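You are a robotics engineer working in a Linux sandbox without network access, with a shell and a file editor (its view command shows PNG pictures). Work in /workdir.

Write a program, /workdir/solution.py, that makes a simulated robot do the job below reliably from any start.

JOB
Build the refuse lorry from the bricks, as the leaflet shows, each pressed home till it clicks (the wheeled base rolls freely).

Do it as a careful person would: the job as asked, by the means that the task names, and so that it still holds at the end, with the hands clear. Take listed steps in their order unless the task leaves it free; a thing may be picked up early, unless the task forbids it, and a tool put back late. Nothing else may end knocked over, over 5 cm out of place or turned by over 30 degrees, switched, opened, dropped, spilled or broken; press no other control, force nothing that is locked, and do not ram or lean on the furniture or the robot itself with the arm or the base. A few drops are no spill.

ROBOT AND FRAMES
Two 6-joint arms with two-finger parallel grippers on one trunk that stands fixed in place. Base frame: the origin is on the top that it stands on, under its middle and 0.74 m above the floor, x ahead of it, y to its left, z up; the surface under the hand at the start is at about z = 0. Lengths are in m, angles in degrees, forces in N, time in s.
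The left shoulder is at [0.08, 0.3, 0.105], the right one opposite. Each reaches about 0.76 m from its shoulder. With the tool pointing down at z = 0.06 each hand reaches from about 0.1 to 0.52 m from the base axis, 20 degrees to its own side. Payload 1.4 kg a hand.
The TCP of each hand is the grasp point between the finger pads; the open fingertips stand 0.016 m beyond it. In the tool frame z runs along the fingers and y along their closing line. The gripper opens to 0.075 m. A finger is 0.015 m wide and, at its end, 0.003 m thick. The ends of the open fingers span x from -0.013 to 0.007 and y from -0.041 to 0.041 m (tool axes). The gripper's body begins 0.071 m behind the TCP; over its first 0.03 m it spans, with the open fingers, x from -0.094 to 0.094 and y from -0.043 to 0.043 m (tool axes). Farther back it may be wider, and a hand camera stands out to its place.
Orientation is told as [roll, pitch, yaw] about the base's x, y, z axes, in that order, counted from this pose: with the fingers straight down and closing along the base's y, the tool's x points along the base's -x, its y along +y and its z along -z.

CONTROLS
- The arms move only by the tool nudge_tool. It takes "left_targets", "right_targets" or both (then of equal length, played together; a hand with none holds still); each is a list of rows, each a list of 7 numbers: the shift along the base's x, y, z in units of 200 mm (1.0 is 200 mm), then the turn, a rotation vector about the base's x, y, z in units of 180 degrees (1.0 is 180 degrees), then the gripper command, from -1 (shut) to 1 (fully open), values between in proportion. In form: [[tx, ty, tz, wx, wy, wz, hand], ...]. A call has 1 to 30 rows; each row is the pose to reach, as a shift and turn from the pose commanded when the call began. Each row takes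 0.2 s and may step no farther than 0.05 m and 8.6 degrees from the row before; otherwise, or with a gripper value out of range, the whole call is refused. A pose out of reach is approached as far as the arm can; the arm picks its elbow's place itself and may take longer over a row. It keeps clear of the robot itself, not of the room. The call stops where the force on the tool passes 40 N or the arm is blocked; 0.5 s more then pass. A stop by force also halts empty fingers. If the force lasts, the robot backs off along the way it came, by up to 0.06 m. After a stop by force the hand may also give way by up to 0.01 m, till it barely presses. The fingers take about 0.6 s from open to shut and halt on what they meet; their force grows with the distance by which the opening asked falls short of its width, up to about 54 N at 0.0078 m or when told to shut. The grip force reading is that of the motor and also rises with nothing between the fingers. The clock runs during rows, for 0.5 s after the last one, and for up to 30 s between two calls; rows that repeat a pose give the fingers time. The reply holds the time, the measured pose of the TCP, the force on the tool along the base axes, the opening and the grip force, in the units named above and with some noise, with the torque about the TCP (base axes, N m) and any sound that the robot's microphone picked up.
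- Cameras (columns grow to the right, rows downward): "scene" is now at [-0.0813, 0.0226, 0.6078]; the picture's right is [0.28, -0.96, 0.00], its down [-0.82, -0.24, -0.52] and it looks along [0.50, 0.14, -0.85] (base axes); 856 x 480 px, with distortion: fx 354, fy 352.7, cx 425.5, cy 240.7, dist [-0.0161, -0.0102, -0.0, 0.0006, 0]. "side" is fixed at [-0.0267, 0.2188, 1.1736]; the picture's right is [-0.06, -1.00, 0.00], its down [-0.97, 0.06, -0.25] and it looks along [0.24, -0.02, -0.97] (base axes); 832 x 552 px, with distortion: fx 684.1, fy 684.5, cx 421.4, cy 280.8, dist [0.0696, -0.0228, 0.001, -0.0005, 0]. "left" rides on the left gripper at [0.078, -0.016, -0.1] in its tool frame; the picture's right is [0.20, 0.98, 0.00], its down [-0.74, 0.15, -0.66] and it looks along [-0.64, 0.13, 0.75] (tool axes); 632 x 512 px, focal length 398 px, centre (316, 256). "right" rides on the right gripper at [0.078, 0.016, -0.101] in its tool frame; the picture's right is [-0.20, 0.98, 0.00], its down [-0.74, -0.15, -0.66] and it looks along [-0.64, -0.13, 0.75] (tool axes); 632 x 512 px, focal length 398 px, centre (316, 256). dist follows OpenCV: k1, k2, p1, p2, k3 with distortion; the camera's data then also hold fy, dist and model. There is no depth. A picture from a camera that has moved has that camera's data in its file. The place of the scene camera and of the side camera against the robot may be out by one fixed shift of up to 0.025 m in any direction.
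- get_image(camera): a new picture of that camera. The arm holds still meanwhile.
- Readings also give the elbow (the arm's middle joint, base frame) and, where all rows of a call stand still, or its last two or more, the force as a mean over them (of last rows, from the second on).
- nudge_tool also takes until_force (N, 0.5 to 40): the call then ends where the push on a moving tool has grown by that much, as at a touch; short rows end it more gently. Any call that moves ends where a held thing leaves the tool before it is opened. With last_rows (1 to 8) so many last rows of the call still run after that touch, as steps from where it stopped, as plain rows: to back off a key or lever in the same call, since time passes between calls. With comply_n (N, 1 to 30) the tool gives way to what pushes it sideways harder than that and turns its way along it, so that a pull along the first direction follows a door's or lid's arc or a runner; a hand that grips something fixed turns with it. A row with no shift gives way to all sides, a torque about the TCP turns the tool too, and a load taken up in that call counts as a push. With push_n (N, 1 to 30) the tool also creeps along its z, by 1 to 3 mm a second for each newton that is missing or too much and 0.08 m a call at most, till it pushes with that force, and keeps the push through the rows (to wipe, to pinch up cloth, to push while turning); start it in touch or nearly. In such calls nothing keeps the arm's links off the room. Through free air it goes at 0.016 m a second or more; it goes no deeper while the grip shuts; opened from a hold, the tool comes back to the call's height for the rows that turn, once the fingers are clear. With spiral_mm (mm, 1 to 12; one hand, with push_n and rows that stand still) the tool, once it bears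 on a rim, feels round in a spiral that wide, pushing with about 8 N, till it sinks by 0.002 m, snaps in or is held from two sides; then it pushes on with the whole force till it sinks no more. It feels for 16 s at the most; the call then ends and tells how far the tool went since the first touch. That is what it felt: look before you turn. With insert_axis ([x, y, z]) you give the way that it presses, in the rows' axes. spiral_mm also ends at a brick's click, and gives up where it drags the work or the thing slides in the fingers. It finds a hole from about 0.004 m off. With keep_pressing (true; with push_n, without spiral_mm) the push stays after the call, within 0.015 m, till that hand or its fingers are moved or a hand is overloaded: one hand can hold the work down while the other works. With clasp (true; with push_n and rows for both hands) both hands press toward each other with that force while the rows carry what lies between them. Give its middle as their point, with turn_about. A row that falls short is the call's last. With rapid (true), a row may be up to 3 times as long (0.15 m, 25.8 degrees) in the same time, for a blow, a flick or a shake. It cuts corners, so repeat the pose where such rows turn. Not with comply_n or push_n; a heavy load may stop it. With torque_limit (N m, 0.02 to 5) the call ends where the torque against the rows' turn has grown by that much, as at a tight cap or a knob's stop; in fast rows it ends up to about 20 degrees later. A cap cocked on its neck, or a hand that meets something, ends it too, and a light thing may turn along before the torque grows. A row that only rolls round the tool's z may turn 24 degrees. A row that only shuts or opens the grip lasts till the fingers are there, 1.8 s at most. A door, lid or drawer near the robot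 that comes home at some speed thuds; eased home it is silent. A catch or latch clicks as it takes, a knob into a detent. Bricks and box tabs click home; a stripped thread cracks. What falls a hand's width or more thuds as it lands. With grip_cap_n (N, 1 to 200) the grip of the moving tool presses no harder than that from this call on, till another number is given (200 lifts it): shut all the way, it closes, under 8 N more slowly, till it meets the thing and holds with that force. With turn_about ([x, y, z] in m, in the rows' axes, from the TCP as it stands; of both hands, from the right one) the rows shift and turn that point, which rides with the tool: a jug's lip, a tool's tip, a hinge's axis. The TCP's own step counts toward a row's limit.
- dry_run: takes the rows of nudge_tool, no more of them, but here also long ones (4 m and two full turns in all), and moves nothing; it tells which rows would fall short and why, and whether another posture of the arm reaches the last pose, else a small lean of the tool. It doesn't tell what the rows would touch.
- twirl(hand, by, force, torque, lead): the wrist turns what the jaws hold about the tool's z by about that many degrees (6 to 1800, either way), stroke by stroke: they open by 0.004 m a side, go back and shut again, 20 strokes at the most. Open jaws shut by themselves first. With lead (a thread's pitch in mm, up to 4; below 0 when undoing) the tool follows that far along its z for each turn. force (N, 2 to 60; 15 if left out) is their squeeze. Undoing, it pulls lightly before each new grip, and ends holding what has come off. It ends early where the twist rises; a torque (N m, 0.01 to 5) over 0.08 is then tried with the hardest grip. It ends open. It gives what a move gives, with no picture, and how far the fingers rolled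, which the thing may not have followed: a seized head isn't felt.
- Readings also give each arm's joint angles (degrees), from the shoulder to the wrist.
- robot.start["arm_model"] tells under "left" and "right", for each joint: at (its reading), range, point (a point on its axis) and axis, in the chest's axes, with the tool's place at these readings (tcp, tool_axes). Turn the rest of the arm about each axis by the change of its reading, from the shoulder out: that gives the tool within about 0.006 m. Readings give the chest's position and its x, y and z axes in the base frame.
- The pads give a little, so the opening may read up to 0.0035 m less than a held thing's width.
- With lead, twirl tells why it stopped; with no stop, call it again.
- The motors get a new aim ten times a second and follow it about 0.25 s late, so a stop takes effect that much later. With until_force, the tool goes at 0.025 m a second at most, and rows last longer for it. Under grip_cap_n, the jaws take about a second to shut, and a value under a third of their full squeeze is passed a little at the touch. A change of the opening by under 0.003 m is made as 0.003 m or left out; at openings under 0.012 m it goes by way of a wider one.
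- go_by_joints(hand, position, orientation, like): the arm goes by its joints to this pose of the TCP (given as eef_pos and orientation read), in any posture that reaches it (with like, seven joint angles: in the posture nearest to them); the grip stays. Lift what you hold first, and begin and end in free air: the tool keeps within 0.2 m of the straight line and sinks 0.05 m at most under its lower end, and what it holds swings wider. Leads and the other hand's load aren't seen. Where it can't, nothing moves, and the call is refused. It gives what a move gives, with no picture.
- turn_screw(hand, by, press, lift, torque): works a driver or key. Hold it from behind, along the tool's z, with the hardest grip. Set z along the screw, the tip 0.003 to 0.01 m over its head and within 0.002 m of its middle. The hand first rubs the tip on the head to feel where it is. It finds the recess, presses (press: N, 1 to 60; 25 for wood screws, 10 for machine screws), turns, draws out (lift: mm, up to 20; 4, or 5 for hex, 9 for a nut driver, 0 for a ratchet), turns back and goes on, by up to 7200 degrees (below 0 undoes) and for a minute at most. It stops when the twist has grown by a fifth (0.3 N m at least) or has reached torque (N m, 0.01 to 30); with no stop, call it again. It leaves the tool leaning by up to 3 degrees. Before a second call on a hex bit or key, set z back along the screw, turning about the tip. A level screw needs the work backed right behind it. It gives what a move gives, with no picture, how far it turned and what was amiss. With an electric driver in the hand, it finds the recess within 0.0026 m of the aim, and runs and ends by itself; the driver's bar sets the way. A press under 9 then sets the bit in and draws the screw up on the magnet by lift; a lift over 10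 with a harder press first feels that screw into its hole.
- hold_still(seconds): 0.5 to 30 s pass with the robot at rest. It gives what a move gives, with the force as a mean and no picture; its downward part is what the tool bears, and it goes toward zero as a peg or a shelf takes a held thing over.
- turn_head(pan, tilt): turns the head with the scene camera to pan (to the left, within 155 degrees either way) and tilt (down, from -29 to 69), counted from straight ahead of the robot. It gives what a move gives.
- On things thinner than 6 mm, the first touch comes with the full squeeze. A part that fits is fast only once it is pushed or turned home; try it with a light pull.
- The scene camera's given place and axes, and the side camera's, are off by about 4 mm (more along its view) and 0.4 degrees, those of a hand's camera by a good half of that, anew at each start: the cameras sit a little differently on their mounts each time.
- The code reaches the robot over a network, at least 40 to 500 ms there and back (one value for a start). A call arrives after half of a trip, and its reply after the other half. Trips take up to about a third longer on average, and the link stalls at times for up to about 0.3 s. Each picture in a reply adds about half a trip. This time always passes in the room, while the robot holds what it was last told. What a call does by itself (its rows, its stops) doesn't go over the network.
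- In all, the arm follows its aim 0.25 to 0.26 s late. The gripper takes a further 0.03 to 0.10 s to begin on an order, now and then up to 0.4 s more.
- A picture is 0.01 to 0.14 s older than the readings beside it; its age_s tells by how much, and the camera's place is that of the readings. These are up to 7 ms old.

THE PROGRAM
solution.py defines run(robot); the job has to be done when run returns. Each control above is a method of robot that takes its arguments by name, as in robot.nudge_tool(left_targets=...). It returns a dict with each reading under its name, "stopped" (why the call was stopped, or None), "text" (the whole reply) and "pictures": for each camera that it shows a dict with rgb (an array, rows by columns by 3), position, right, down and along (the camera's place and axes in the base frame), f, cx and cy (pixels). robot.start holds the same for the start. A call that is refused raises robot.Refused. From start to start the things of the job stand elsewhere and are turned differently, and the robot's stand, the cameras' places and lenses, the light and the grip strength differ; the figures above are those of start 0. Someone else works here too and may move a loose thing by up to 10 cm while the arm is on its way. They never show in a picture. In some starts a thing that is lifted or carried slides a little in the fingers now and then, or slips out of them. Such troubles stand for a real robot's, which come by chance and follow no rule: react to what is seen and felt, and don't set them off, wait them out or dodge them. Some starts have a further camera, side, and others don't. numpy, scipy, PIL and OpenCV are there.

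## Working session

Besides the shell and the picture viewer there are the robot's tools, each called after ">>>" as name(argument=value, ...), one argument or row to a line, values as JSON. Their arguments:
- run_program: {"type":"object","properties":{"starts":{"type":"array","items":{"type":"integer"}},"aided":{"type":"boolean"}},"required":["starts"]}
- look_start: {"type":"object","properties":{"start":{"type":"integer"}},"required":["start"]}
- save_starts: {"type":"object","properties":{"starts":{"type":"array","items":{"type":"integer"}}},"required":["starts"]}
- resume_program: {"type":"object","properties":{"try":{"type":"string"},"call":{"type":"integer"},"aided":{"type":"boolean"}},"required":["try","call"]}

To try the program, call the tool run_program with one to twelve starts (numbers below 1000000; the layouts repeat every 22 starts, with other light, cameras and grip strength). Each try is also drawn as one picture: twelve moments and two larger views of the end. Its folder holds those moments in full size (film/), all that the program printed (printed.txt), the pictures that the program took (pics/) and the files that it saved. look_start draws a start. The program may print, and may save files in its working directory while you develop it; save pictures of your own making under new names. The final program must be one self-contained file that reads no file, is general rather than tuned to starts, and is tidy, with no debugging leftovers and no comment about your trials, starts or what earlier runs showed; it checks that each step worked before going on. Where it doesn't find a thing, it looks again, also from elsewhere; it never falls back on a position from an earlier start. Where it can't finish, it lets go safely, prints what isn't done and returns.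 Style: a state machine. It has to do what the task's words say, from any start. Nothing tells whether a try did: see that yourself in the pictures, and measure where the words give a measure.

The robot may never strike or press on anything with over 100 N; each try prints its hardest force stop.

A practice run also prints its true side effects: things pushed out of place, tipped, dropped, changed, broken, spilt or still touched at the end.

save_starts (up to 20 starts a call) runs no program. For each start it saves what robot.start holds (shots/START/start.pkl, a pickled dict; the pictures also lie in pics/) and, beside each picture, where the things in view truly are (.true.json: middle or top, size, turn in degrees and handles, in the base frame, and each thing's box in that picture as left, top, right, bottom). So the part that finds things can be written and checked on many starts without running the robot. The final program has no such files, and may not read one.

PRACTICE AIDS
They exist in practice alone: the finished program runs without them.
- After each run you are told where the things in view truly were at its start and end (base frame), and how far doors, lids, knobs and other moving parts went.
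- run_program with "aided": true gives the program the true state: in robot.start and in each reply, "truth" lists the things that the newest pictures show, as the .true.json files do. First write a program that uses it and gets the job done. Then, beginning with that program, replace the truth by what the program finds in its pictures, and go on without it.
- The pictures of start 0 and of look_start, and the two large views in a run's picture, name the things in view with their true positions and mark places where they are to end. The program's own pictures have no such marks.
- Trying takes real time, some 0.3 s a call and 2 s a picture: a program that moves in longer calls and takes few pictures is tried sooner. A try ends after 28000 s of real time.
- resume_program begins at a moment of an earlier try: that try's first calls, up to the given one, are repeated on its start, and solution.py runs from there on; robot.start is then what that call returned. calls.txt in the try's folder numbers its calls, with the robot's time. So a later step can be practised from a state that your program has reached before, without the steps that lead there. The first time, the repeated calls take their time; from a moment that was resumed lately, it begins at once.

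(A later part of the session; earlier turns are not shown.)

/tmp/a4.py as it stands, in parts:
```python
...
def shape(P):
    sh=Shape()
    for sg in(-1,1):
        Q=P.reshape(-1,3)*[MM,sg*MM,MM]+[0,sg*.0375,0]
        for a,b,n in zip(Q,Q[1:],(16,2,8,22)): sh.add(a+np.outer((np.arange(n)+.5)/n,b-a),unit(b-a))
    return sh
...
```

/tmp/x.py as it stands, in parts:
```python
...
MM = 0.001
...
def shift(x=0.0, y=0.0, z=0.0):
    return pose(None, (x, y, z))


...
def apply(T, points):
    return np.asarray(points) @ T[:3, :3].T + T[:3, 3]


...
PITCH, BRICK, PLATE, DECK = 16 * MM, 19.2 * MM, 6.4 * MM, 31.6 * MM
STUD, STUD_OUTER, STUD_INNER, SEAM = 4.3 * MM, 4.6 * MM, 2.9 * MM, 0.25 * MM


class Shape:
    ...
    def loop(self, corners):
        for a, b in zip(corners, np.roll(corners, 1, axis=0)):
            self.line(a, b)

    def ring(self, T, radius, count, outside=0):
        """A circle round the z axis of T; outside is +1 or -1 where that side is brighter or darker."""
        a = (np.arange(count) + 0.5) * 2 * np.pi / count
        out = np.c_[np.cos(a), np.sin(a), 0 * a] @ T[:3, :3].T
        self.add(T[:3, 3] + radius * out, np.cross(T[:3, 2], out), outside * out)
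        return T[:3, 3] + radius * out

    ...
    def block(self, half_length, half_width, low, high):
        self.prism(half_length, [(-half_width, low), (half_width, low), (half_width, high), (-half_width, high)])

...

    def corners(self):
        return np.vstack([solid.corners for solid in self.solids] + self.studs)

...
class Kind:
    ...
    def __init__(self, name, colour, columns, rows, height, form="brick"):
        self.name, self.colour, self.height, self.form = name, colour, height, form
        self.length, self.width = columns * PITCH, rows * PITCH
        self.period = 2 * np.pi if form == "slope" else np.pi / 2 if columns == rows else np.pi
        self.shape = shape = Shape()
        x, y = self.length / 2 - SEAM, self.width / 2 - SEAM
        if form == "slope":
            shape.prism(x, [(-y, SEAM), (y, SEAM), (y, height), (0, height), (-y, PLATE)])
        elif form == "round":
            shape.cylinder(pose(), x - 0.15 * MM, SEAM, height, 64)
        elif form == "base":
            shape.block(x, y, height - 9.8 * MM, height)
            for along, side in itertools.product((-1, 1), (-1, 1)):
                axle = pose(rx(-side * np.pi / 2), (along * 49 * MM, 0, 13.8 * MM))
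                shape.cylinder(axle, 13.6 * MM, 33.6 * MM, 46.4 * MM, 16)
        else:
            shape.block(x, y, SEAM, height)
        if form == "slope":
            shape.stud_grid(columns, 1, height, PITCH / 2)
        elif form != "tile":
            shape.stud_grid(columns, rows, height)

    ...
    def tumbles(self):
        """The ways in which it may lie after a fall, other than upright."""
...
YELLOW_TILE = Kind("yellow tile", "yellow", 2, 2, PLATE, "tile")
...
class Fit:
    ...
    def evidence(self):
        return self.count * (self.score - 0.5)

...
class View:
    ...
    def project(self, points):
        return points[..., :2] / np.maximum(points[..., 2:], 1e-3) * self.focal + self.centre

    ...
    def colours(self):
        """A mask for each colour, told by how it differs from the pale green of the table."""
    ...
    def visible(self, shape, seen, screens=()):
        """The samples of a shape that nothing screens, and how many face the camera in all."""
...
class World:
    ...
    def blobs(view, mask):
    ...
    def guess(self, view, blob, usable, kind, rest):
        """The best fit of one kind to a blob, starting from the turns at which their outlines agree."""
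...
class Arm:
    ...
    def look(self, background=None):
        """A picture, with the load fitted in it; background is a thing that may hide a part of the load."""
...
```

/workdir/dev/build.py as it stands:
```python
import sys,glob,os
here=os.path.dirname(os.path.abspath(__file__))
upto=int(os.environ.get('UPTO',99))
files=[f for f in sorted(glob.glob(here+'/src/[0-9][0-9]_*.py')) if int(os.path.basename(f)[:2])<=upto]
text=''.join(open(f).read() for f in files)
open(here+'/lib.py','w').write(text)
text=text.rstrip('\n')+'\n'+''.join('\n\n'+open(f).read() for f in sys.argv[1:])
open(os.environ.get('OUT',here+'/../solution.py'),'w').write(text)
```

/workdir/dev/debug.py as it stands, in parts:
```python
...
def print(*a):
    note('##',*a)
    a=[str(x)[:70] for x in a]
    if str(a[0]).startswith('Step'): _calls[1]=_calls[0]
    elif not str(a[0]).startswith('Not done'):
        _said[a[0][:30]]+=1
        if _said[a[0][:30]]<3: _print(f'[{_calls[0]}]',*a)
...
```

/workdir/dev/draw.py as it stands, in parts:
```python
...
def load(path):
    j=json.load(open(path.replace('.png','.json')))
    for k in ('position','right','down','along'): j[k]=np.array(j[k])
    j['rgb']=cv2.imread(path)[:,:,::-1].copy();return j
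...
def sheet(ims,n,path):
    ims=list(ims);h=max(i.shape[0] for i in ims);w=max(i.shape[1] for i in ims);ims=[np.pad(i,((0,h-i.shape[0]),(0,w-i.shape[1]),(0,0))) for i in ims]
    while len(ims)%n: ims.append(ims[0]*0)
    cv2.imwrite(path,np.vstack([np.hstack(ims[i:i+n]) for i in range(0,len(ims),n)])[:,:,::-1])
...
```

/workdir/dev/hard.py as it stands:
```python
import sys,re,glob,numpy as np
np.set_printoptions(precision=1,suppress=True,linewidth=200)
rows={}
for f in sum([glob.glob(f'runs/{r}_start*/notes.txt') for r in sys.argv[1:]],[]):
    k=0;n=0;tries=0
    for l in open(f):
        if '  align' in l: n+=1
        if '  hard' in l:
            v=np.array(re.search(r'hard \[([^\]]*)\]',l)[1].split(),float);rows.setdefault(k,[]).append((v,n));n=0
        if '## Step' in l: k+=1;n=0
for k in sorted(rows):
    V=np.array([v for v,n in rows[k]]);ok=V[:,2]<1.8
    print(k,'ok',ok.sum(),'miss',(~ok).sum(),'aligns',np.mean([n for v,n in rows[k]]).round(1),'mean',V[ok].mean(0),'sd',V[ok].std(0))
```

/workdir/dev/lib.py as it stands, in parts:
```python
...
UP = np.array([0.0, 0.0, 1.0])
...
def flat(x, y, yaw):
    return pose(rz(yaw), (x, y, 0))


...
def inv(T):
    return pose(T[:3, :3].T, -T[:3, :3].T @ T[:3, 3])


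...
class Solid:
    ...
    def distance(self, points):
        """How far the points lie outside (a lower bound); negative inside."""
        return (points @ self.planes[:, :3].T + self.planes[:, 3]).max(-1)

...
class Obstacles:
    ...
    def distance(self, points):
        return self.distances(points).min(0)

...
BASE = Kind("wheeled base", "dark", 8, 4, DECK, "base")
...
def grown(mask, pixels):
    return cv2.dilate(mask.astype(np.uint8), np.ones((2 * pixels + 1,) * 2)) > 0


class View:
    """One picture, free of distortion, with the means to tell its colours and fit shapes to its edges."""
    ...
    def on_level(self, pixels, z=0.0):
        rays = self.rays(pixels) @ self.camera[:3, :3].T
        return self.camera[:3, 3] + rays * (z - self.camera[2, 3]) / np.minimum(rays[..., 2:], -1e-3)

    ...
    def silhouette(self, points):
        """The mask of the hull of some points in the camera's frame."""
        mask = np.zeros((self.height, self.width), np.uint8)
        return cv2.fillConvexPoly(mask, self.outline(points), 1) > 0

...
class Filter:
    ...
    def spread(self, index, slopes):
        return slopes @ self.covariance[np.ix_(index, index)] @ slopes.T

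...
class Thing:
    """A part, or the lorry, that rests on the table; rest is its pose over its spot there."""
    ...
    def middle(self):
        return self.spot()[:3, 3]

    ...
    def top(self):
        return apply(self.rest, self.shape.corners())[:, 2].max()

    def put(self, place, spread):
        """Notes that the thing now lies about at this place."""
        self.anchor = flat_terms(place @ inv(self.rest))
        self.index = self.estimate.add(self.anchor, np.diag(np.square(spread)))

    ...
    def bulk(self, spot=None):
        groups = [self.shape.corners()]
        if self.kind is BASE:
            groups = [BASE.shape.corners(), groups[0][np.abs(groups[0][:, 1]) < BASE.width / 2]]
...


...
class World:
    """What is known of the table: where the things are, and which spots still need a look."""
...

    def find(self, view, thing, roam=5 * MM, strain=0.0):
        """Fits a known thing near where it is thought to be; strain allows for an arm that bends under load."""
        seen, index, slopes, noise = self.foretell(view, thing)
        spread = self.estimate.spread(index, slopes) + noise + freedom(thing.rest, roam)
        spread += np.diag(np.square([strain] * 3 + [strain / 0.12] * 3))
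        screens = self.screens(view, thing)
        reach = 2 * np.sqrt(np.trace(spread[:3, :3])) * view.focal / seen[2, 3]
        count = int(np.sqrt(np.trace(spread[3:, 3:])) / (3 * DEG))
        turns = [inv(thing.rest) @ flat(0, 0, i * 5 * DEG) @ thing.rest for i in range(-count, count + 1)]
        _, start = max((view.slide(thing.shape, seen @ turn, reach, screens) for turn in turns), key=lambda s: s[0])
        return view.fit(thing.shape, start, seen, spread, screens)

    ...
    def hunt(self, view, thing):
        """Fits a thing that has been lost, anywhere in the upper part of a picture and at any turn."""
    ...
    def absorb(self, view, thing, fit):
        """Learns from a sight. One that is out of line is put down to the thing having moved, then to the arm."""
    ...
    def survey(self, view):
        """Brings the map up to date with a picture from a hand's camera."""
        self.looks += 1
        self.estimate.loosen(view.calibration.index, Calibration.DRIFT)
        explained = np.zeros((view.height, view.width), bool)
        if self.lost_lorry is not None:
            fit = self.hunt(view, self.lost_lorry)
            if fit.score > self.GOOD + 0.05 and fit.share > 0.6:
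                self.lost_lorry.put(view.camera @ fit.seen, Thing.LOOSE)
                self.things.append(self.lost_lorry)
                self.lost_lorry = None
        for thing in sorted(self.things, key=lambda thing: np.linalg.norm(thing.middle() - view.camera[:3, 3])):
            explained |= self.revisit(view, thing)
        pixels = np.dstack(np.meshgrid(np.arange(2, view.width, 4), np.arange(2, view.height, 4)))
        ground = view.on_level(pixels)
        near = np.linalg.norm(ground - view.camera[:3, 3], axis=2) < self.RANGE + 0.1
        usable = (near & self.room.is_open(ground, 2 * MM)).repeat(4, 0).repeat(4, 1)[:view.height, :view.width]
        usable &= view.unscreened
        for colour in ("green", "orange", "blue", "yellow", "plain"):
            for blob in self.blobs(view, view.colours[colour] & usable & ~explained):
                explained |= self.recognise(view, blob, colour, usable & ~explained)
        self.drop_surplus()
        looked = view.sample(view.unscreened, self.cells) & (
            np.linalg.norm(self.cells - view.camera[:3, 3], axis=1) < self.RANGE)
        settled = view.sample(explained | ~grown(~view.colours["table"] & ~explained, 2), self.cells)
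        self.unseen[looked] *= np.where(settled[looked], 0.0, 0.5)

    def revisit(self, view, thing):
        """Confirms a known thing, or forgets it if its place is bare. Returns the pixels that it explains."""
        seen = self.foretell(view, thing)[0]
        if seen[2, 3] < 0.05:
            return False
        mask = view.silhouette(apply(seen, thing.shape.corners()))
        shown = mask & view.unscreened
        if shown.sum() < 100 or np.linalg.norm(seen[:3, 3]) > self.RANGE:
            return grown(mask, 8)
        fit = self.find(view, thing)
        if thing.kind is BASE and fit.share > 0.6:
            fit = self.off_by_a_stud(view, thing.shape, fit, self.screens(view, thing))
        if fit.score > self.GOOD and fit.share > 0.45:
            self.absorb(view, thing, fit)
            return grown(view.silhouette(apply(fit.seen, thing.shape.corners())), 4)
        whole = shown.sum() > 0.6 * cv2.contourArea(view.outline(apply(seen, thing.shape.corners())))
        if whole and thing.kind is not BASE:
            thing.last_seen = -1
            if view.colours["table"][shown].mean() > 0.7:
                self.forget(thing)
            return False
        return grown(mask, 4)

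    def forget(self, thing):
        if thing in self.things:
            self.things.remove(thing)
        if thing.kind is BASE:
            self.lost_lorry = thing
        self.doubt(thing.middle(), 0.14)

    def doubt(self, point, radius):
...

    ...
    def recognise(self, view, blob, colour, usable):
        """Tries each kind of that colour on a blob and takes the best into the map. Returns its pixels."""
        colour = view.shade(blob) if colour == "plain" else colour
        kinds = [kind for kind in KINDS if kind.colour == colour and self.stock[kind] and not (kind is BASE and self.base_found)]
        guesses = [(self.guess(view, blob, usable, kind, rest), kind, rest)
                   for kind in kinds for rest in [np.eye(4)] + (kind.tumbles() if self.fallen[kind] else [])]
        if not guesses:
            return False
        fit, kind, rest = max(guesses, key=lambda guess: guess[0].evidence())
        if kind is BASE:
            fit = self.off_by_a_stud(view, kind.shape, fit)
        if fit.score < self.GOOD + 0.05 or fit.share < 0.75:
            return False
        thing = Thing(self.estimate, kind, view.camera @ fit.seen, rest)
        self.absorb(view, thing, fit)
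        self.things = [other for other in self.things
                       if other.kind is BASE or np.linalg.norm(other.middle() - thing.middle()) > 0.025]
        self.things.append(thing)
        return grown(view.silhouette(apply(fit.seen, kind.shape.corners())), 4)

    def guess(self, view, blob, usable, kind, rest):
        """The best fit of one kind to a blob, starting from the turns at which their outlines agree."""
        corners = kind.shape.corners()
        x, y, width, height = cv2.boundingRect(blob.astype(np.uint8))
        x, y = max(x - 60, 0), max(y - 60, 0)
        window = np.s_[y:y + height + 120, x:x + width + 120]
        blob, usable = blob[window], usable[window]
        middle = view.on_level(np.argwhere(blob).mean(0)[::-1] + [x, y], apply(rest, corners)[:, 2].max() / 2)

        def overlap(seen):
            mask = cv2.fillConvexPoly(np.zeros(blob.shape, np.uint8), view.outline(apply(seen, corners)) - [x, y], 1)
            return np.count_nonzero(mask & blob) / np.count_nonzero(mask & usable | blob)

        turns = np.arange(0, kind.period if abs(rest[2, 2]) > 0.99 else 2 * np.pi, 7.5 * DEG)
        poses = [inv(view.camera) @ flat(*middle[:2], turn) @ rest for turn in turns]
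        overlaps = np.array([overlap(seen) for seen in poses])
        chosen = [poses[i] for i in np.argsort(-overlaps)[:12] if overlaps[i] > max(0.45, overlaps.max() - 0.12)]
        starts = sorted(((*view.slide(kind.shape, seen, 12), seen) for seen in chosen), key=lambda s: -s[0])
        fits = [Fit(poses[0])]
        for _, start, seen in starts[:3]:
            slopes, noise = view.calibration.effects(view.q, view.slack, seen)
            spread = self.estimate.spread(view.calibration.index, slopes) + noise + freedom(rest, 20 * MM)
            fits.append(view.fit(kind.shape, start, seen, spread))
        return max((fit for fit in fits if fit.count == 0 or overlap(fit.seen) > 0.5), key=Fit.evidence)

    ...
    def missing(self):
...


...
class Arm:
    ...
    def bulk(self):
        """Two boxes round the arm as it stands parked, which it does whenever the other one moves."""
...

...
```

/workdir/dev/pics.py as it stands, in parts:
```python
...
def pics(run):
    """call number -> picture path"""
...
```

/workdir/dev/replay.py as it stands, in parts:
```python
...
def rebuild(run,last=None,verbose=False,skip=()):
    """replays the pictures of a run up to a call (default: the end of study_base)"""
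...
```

```bash
cd /workdir; cat dev/pair.py; python3 dev/hard.py 028 030
```

```text
"""fit held part and lorry in one picture, from nominal guesses"""
import sys,os;sys.path.insert(0,os.path.dirname(__file__));from replay import *
def show(T): return np.r_[T[:3,3]/MM,rotvec(T[:3,:3])/DEG].round(1)
def lorry_shape(k):
    s=BASE.shape
    for slot in LEAFLET[:k]: s=s.joined(slot.kind.shape,slot.pose)
    return s
def mount_of(run,side):
    S=start_of(run);roll,pitch,yaw=np.array(S[side+'_orientation'])*DEG
    return inv(pose(rz(yaw)@ry(pitch)@rx(roll)@DOWN,S[side+'_eef_pos']))@camera_pose(S['pictures'][side])
def pair(f,k,mount,h=8*MM,prev=None,slot=None,shape=None,tilt=0.5):
    slot=slot or LEAFLET[k];v=View(load(f));v.last_row=int(.8*v.height);kind=slot.kind
    v.screens=[s.moved(inv(mount)) for s in finger_solids(kind.length-1.3*MM)]
    th=Thing(Filter(),kind,np.eye(4));g=[g for g in grasps(th) if g.true][0];L=Load(th,inv(g.tool));shape=shape or lorry_shape(k)
    if prev: L=prev[0];seen=prev[1].seen
    else: seen=inv(mount)@L.seat@inv(shift(z=h)@slot.pose_for(L.seat))
    pf=L.sight(v,mount,[s.moved(seen) for s in shape.solids] if prev else [])
    if not prev: seen=pf.seen@inv(shift(z=h)@slot.pose_for(L.seat))
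    v.screens+=[s.moved(pf.seen) for s in kind.shape.solids]
    if kind.shape.studs: v.screens.append(box_round(np.array(kind.shape.studs)-UP*STUD/2,np.array([STUD_OUTER,STUD_OUTER,STUD/2])).moved(pf.seen))
    A=adjoint(inv(slot.pose@np.eye(4)));A=adjoint(slot.pose);sp=A@np.diag(np.square([5*MM]*3+[tilt*DEG,tilt*DEG,2*DEG]))@A.T
    st=v.slide(shape,seen,25)[1];lf=v.fit(shape,st,seen,sp);lf=v.fit(shape,lf.seen,seen,sp)
    goal=slot.pose_for(L.seat);rel=inv(lf.seen)@pf.seen
    return L,lf,pf,v,shape,shift(*-goal[:3,3])@rel@inv(pose(goal[:3,:3]))
def overlay(r,box=(130,0,500,300),s=2):
    L,lf,pf,v,shape,rel=r;im=cv2.resize((255*(v.rgb[box[1]:box[3],box[0]:box[2]]/255.)**.7).astype(np.uint8),None,fx=s,fy=s,interpolation=cv2.INTER_CUBIC)
    scr=v.screens
    for sh,f,c,n in((shape,lf,(255,0,255),99),(L.thing.shape,pf,(0,255,255),4)):
        v.screens=scr[:n];i,_=v.visible(sh,f.seen)
        for p in (v.project(apply(f.seen,sh.points[i]))-box[:2]+.5)*s-.5: cv2.circle(im,tuple(np.round(p*8).astype(int)),7,c,-1,cv2.LINE_AA,3)
    v.screens=scr;return im
0 ok 15 miss 0 aligns 4.7 mean [-0.1  0.2 -0.  -0.9 -0.  -0. ] sd [0.1 0.1 0.1 0.3 0.1 0.1]
1 ok 15 miss 0 aligns 5.1 mean [-0.1  0.2  0.  -0.6  0.1  0.1] sd [0.1 0.1 0.2 0.2 0.1 0.1]
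2 ok 14 miss 0 aligns 4.4 mean [-0.3 -0.3 -0.4 -1.  -0.1  0. ] sd [0.2 0.1 0.4 0.5 0.2 0.1]
3 ok 13 miss 0 aligns 4.4 mean [ 0.3 -0.2 -0.5 -0.9  0.3  0.1] sd [0.2 0.1 0.2 0.3 0.4 0.1]
4 ok 13 miss 0 aligns 6.1 mean [ 0.3 -0.2 -0.2 -1.1  0.   0.1] sd [0.2 0.1 0.4 0.4 0.3 0.1]
5 ok 13 miss 1 aligns 6.3 mean [ 0.1 -0.1  0.1 -0.9  0.5 -0. ] sd [0.1 0.1 0.2 0.3 0.4 0.2]
6 ok 13 miss 0 aligns 3.9 mean [-0.2 -0.1 -0.  -0.7 -0.2 -0. ] sd [0.1 0.1 0.2 0.5 0.4 0.1]
7 ok 13 miss 0 aligns 3.6 mean [-0.1  0.1 -0.  -0.7 -0.1 -0.1] sd [0.1 0.1 0.2 0.3 0.3 0.1]
8 ok 12 miss 0 aligns 4.6 mean [-0.   0.1 -0.2 -0.9  0.1  0. ] sd [0.1 0.1 0.2 0.1 0.2 0.1]
9 ok 12 miss 1 aligns 3.8 mean [ 0.1  0.  -0.1 -1.3  0.1  0. ] sd [0.3 0.1 0.5 0.5 0.5 0.2]
10 ok 11 miss 0 aligns 3.8 mean [ 0.2 -0.2  0.1 -1.1  0.1 -0.1] sd [0.1 0.1 0.4 0.6 0.3 0.1]
11 ok 11 miss 0 aligns 6.8 mean [ 0.5 -0.2 -1.  -0.8  0.4 -0.1] sd [0.2 0.3 0.5 0.3 0.5 0.2]
12 ok 11 miss 1 aligns 4.3 mean [ 0.4 -0.3 -0.9 -1.1  0.9 -0.2] sd [0.3 0.5 0.6 0.3 0.8 0.2]
13 ok 11 miss 3 aligns 5.4 mean [-0.4 -0.3 -0.4 -0.7  0.5 -0.1] sd [0.5 0.3 0.4 0.4 0.8 0.1]
14 ok 11 miss 0 aligns 3.7 mean [ 0.1 -0.2  0.2 -1.6  0.1 -0.1] sd [0.2 0.3 0.3 0.6 0.5 0.3]
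15 ok 9 miss 1 aligns 5.0 mean [ 0.1 -0.4 -0.5 -1.7  0.3 -0.2] sd [0.1 0.3 0.4 0.5 0.4 0. ]
16 ok 8 miss 1 aligns 5.7 mean [ 0.  -0.4 -1.3 -0.7 -0.5  0.2] sd [0.3 0.5 1.1 0.4 0.5 0.2]
17 ok 6 miss 4 aligns 5.8 mean [-0.1 -0.2 -0.9 -0.6 -0.2 -0.1] sd [0.2 0.4 1.2 0.5 0.2 0.2]
18 ok 5 miss 2 aligns 6.3 mean [-0.2 -0.2 -1.1 -1.2 -0.4  0. ] sd [0.2 0.3 0.5 0.5 0.2 0.1]
19 ok 5 miss 0 aligns 4.8 mean [ 0.3 -0.2 -0.3 -1.6  0.4  0.1] sd [0.3 0.1 0.4 0.3 0.4 0.2]
```

```bash
cd /workdir; grep -n "fallen" runs/030_start*/notes.txt | cut -c1-120; for r in 2 6 15; do grep "> reach" runs/030_start$r/notes.txt | grep tile | cut -c1-140; done
```

```text
runs/030_start10/notes.txt:304:[416] ## The green sloped brick has fallen.
runs/030_start10/notes.txt:347:[470] ## The green 2x4 brick has fallen.
runs/030_start11/notes.txt:491:[674] ## The window frame has fallen.
runs/030_start13/notes.txt:677:[868] ## The window frame has fallen.
runs/030_start15/notes.txt:75:[140] ## The green 2x4 brick has fallen.
runs/030_start15/notes.txt:641:[850] ## The yellow tile has fallen.
runs/030_start2/notes.txt:150:[289] ## The orange 2x4 brick has fallen.
[645] > reach 41 left grey tile [ 0.45  0.66 98.41] tilt 24 w 0.064 to [  0.33   0.48 124.19]
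[660] > reach 41 left grey tile [  0.33   0.48 124.37] tilt 0 w 0.064 to None
[811] > reach 49 left yellow tile [ 0.18  0.17 41.15] tilt 0 w 0.032 to None
[873] > reach 51 left yellow tile [  0.25   0.05 -52.21] tilt 0 w 0.032 to None
[60] > reach 11 right yellow tile [ 0.37 -0.2  90.54] tilt 0 w 0.032 to [  0.36  -0.44 -24.59]
[675] > reach 40 right grey tile [ 0.42 -0.   37.79] tilt 16 w 0.032 to [ 0.18 -0.   69.03]
[690] > reach 40 right grey tile [ 0.17 -0.   68.86] tilt 0 w 0.064 to None
[696] > reach 40 right grey tile [ 0.17 -0.   69.23] tilt 0 w 0.064 to None
[840] > reach 47 right yellow tile [  0.35  -0.43 -24.11] tilt 0 w 0.032 to None
[852] > reach 48 right yellow tile [ 0.35 -0.43 69.36] tilt 48 w 0.032 to [  0.36  -0.42 -22.14]
[867] > reach 48 right yellow tile [  0.35  -0.42 158.22] tilt 32 w 0.032 to [ 0.36 -0.42 67.86]
[885] > reach 49 right yellow tile [ 0.36 -0.42 67.81] tilt 48 w 0.032 to [  0.36  -0.42 -22.14]
[899] > reach 49 right yellow tile [  0.35  -0.42 -21.87] tilt 32 w 0.032 to [ 0.36 -0.42 67.86]
```

```bash
cd /workdir; python3 dev/pics.py runs/030_start15 850 905 1 6 0.37
```

```text
(no output)
```

View /workdir/dev/t.png

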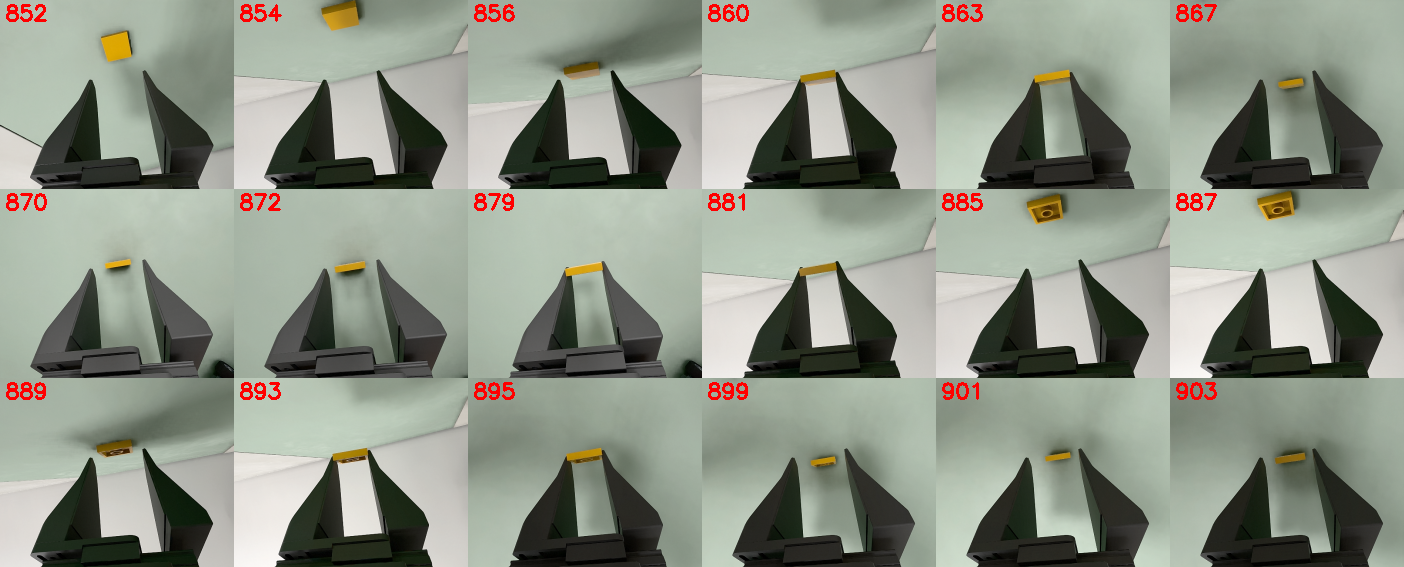

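```bash
cd /workdir; cat > /tmp/e1.py <<'E'
import sys;sys.path.insert(0,'/workdir/dev');from ed import *
sub('20_parts.py','''    def corners(self):''','''    def hollow(self, columns, rows):
        """The inner edge of the walls and the ends of the tubes, which show when a part lies on its back."""
        x, y = columns * PITCH / 2 - WALL, rows * PITCH / 2 - WALL
        self.loop(np.array([(-x, -y, SEAM), (x, -y, SEAM), (x, y, SEAM), (-x, y, SEAM)]))
        for i in range((columns - 1) * (rows - 1)):
            for radius in TUBE:
                self.ring(shift((i + 1 - columns / 2) * PITCH, 0, SEAM), radius, 16)

    def corners(self):''')
sub('20_parts.py','''SEAM = 4.3 * MM, 4.6 * MM, 2.9 * MM, 0.25 * MM
''','''SEAM = 4.3 * MM, 4.6 * MM, 2.9 * MM, 0.25 * MM
WALL, TUBE = 3.0 * MM, (4.8 * MM, 6.4 * MM)
''')
sub('20_parts.py','''            shape.block(x, y, SEAM, height)
        if form == "slope":''','''            shape.block(x, y, SEAM, height)
            shape.hollow(columns, rows)
        if form == "slope":''')
E
python3 /tmp/e1.py; OUT=/tmp/x.py python3 dev/build.py; cat > /tmp/k.py <<'E'
import sys;sys.path.insert(0,'/workdir/dev');from replay import *
run='runs/030_start15'
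w,L,R,views=rebuild(run,60);P=pics(run);ims=[];w.things=[]
for n in(852,885,887):
    R.robot=Cam(load(P[n]));v=R.look();blob=max(w.blobs(v,v.colours['yellow']),key=np.sum)
    G=[(w.guess(v,blob,v.unscreened,YELLOW_TILE,r),r) for r in [np.eye(4)]+YELLOW_TILE.tumbles()]
    print(n,[(round(f.score,2),f.count,round(f.evidence())) for f,r in G])
    f=max(G,key=lambda g:g[0].evidence())[0];i,_=v.visible(YELLOW_TILE.shape,f.seen);p=v.project(apply(f.seen,YELLOW_TILE.shape.points[i]));c=np.maximum(p.mean(0).astype(int)-55,0)
    im=cv2.resize(v.rgb[c[1]:c[1]+110,c[0]:c[0]+110],None,fx=4,fy=4,interpolation=cv2.INTER_CUBIC)
    for u in (p-c+.5)*4-.5: cv2.circle(im,tuple(np.round(u*8).astype(int)),8,(0,0,255),-1,cv2.LINE_AA,3)
    ims.append(im)
sheet(ims,3,'dev/t.png')
E
python3 /tmp/k.py
```

```text
852 [(np.float64(0.96), 139, 64), (np.float64(0.56), 139, 8), (np.float64(0.59), 239, 22)]
885 [(np.float64(0.95), 139, 63), (0.0, 0, 0), (np.float64(0.91), 239, 97)]
887 [(np.float64(0.95), 138, 62), (0.0, 0, 0), (np.float64(0.91), 238, 99)]
```

View /workdir/dev/t.png

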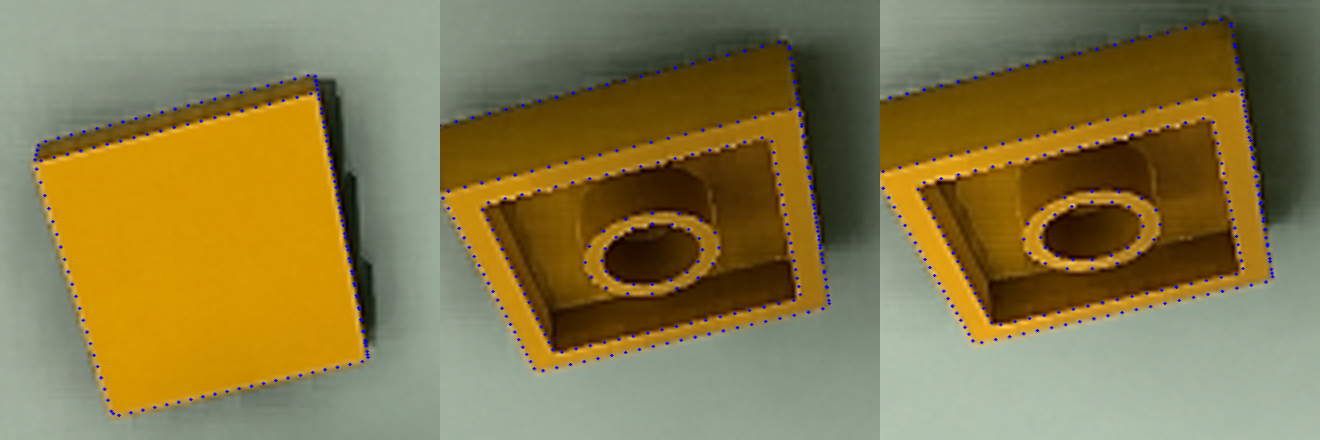

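```bash
cd /workdir; cat > /tmp/e2.py <<'E'
import sys;sys.path.insert(0,'/workdir/dev');from ed import *
sub('20_parts.py','''            shape.hollow(columns, rows)
        if form == "slope":''','''        if form not in ("base", "round"):
            shape.hollow(columns, rows)
        if form == "slope":''')
# --- world
sub('46_world.py','''        if fit.score < self.GOOD + 0.05 or fit.share < 0.75:
            return False''','''        if fit.score < (self.GOOD + 0.05 if fit.share > 0.75 else 0.8) or fit.share < (0.75 if kind is BASE else 0.55):
            return False''')
sub('46_world.py','''        poses = [inv(view.camera) @ flat(*middle[:2], turn) @ rest for turn in turns]
''','''        is_cut = (grown(blob, 4) & ~usable).any() or min(x, y) < 4 - 60 or x + width > view.width - 4
        offsets = np.array([0, -12, 12] if is_cut else [0]) * MM
        poses = [inv(view.camera) @ flat(middle[0] + dx, middle[1] + dy, turn) @ rest
                 for turn, dx, dy in itertools.product(turns, offsets, offsets)]
''')
sub('46_world.py','''        x, y, width, height = cv2.boundingRect(blob.astype(np.uint8))
        x, y = max(x - 60, 0), max(y - 60, 0)
''','''        is_cut = (grown(blob, 4) & ~usable).any() or blob[0].any() or blob[:, [0, -1]].any()
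        x, y, width, height = cv2.boundingRect(blob.astype(np.uint8))
        x, y = max(x - 60, 0), max(y - 60, 0)
''')
sub('46_world.py','''        is_cut = (grown(blob, 4) & ~usable).any() or min(x, y) < 4 - 60 or x + width > view.width - 4
''','')
sub('46_world.py','''    def find(self, view, thing, roam=5 * MM, strain=0.0):
        """Fits a known thing near where it is thought to be; strain allows for an arm that bends under load."""''','''    def find(self, view, thing, roam=5 * MM, strain=0.0, sway=0.0):
        """Fits a known thing near where it is thought to be.

        Strain allows for an arm that bends under load, and sway for a turn about the thing's length.
        """''')
sub('46_world.py','''[strain / 0.12] * 3))
''','''[strain / 0.12] * 3))
        spread[3, 3] += sway ** 2
''')
sub('46_world.py','''        explained = np.zeros((view.height, view.width), bool)
        if self.lost_lorry is not None:
            fit = self.hunt(view, self.lost_lorry)
            if fit.score > self.GOOD + 0.05 and fit.share > 0.6:
                self.lost_lorry.put(view.camera @ fit.seen, Thing.LOOSE)
                self.things.append(self.lost_lorry)
                self.lost_lorry = None
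        for thing in sorted(self.things, key=lambda thing: np.linalg.norm(thing.middle() - view.camera[:3, 3])):
            explained |= self.revisit(view, thing)
''','''        explained = np.zeros((view.height, view.width), bool)
        for thing in sorted(self.things, key=lambda thing: np.linalg.norm(thing.middle() - view.camera[:3, 3])):
            explained |= self.revisit(view, thing)
        if self.lost_lorry is not None:
            explained |= self.recapture(view, self.lost_lorry)
''')
sub('46_world.py','''        if whole and thing.kind is not BASE:
            thing.last_seen = -1
            if view.colours["table"][shown].mean() > 0.7:
                self.forget(thing)
            return False
        return grown(mask, 4)
''','''        if not whole:
            return grown(mask, 4)
        thing.last_seen = -1
        if thing.kind is BASE or view.colours["table"][shown].mean() > 0.7:
            self.forget(thing)
        return False

    def recapture(self, view, lorry):
        """Takes the lost lorry back into the map if the picture shows it. Returns its pixels."""
        fit = self.hunt(view, lorry)
        if fit.score < self.GOOD + 0.05 or fit.share < 0.5:
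            return False
        lorry.put(view.camera @ fit.seen, Thing.LOOSE)
        self.absorb(view, lorry, fit)
        self.things = [thing for thing in self.things if lorry.bulk()[0].distance(thing.middle() + 3 * MM * UP) > 0] + [lorry]
        self.lost_lorry = None
        return grown(view.silhouette(apply(fit.seen, lorry.shape.corners())), 4)
''')
sub('46_world.py','''        if thing.kind is BASE:
            self.lost_lorry = thing
        self.doubt(thing.middle(), 0.14)
''','''        if thing.kind is BASE and self.base_found:
            self.lost_lorry = thing
        self.doubt(thing.middle(), 0.14)

    def floor(self):
        """The height above which a hand is clear of whatever is not in the map."""
        return 50 * MM if self.lost_lorry is None else self.lost_lorry.top() + 14 * MM
''')
E
python3 /tmp/e2.py; OUT=/tmp/x.py python3 dev/build.py; cat > /tmp/k.py <<'E'
import sys;sys.path.insert(0,'/workdir/dev');from replay import *
import lib
g=World.guess
def guess(s,view,blob,usable,kind,rest):
    f=g(s,view,blob,usable,kind,rest)
    p=(view.camera@f.seen)[:3,3]
    if f.count and any(np.linalg.norm(p[:2]-x)<.04 for x in PTS): print('     guess',kind.name,round(f.score,2),f.count,round(f.share,2),p.round(3))
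    return f
World.guess=guess
for s,last,PTS in((9,120,[(0.26,-0.22)]),(16,148,[(0.06,-0.084),(0.108,0.399)])):
    import io,contextlib
    b=io.StringIO();t=time.time()
    with contextlib.redirect_stdout(b): w,L,R,views=rebuild(f'runs/030_start{s}',last,True)
    Ls=b.getvalue().split('\n');print(time.time()-t,[k.name for k in w.missing()])
    for i,l in enumerate(Ls):
        if 'guess' in l or (i and 'guess' in Ls[i-1]): print(l[:170])
E
python3 /tmp/k.py
```

```text
10.250879287719727 []
     guess orange 2x4 brick 0.71 381 0.93 [ 0.27 -0.23 -0.01]
     guess orange 1x4 brick 0.58 252 0.88 [ 0.26 -0.23 -0.01]
     guess orange plate 0.9 356 0.92 [ 0.27 -0.22 -0.01]
37 right [  3.  -4.  12. -13.  10.  87.] + ['orange plate'] - []
11.746131896972656 ['window frame']
     guess green 2x4 brick 0.71 298 0.73 [ 0.06 -0.08  0.  ]
     guess green sloped brick 0.88 294 0.83 [ 0.06 -0.08  0.  ]
42 right [ 63.  -4.  11. -13.  11.  87.] + ['green sloped brick'] - []
```

```bash
cd /workdir; cat > /tmp/k.py <<'E'
import sys;sys.path.insert(0,'/workdir/dev');from replay import *
ims=[];r=World.recognise
def rec(s,view,blob,colour,usable):
    p=view.on_level(np.argwhere(blob).mean(0)[::-1],0.02)
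    if np.linalg.norm(p[:2]-[.108,.399])<.06:
        im=view.rgb.copy();im[~usable]=im[~usable]//2+np.array([0,0,100],np.uint8)
        cv2.drawContours(im,cv2.findContours(blob.astype(np.uint8),cv2.RETR_LIST,cv2.CHAIN_APPROX_NONE)[0],-1,(255,0,0),1);ims.append(cv2.resize(im[60:300,420:],None,fx=1.6,fy=1.6))
    return r(s,view,blob,colour,usable)
World.recognise=rec
rebuild('runs/030_start16',110);sheet(ims[:4],4,'dev/t.png')
E
python3 /tmp/k.py
```

```text
(no output)
```

View /workdir/dev/t.png

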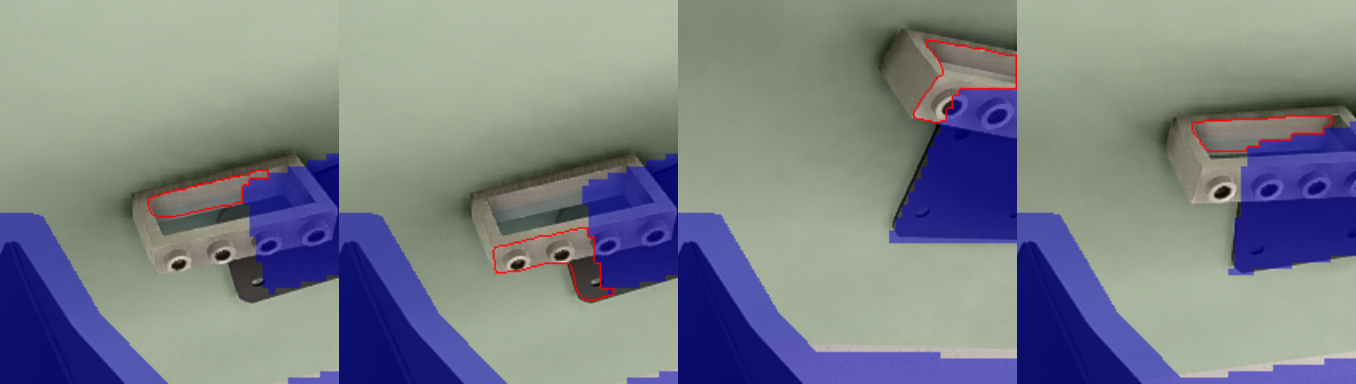

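```bash
cd /workdir; cat > /tmp/k.py <<'E'
import sys;sys.path.insert(0,'/workdir/dev');from replay import *
ims=[]
for run,ns in(('runs/030_start16',(10,68,12)),('runs/030_start1',(10,12,15)),('runs/030_start9',(10,12,37))):
    P=pics(run)
    for n in ns:
        n=min(P,key=lambda m:abs(m-n));v=View(load(P[n]))
        red, green, blue = cv2.split(np.log(cv2.GaussianBlur(v.smooth, (0, 0), 0.8) - 17))
        t=green-(red+blue)/2;l=(red+green+blue)/3;likely=(t>.05)&(t<.2)&(l>4.2);u=np.median(t[likely]);t=t-u
        im=v.rgb.copy()
        im[t<-.025]=(255,255,0);im[t<-.035]=(255,128,0);im[t<-.05]=(255,0,0);print(run,n,u)
        ims.append(cv2.resize(im[:380],None,fx=.7,fy=.7,interpolation=cv2.INTER_AREA))
sheet(ims,3,'dev/t.png')
E
python3 /tmp/k.py
```

```text
runs/030_start16 10 0.09841871
runs/030_start16 68 0.09908342
runs/030_start16 12 0.096961975
runs/030_start1 10 0.10242128
runs/030_start1 12 0.09959984
runs/030_start1 16 0.10279608
runs/030_start9 10 0.096506834
runs/030_start9 12 0.08768463
runs/030_start9 37 0.10890198
```

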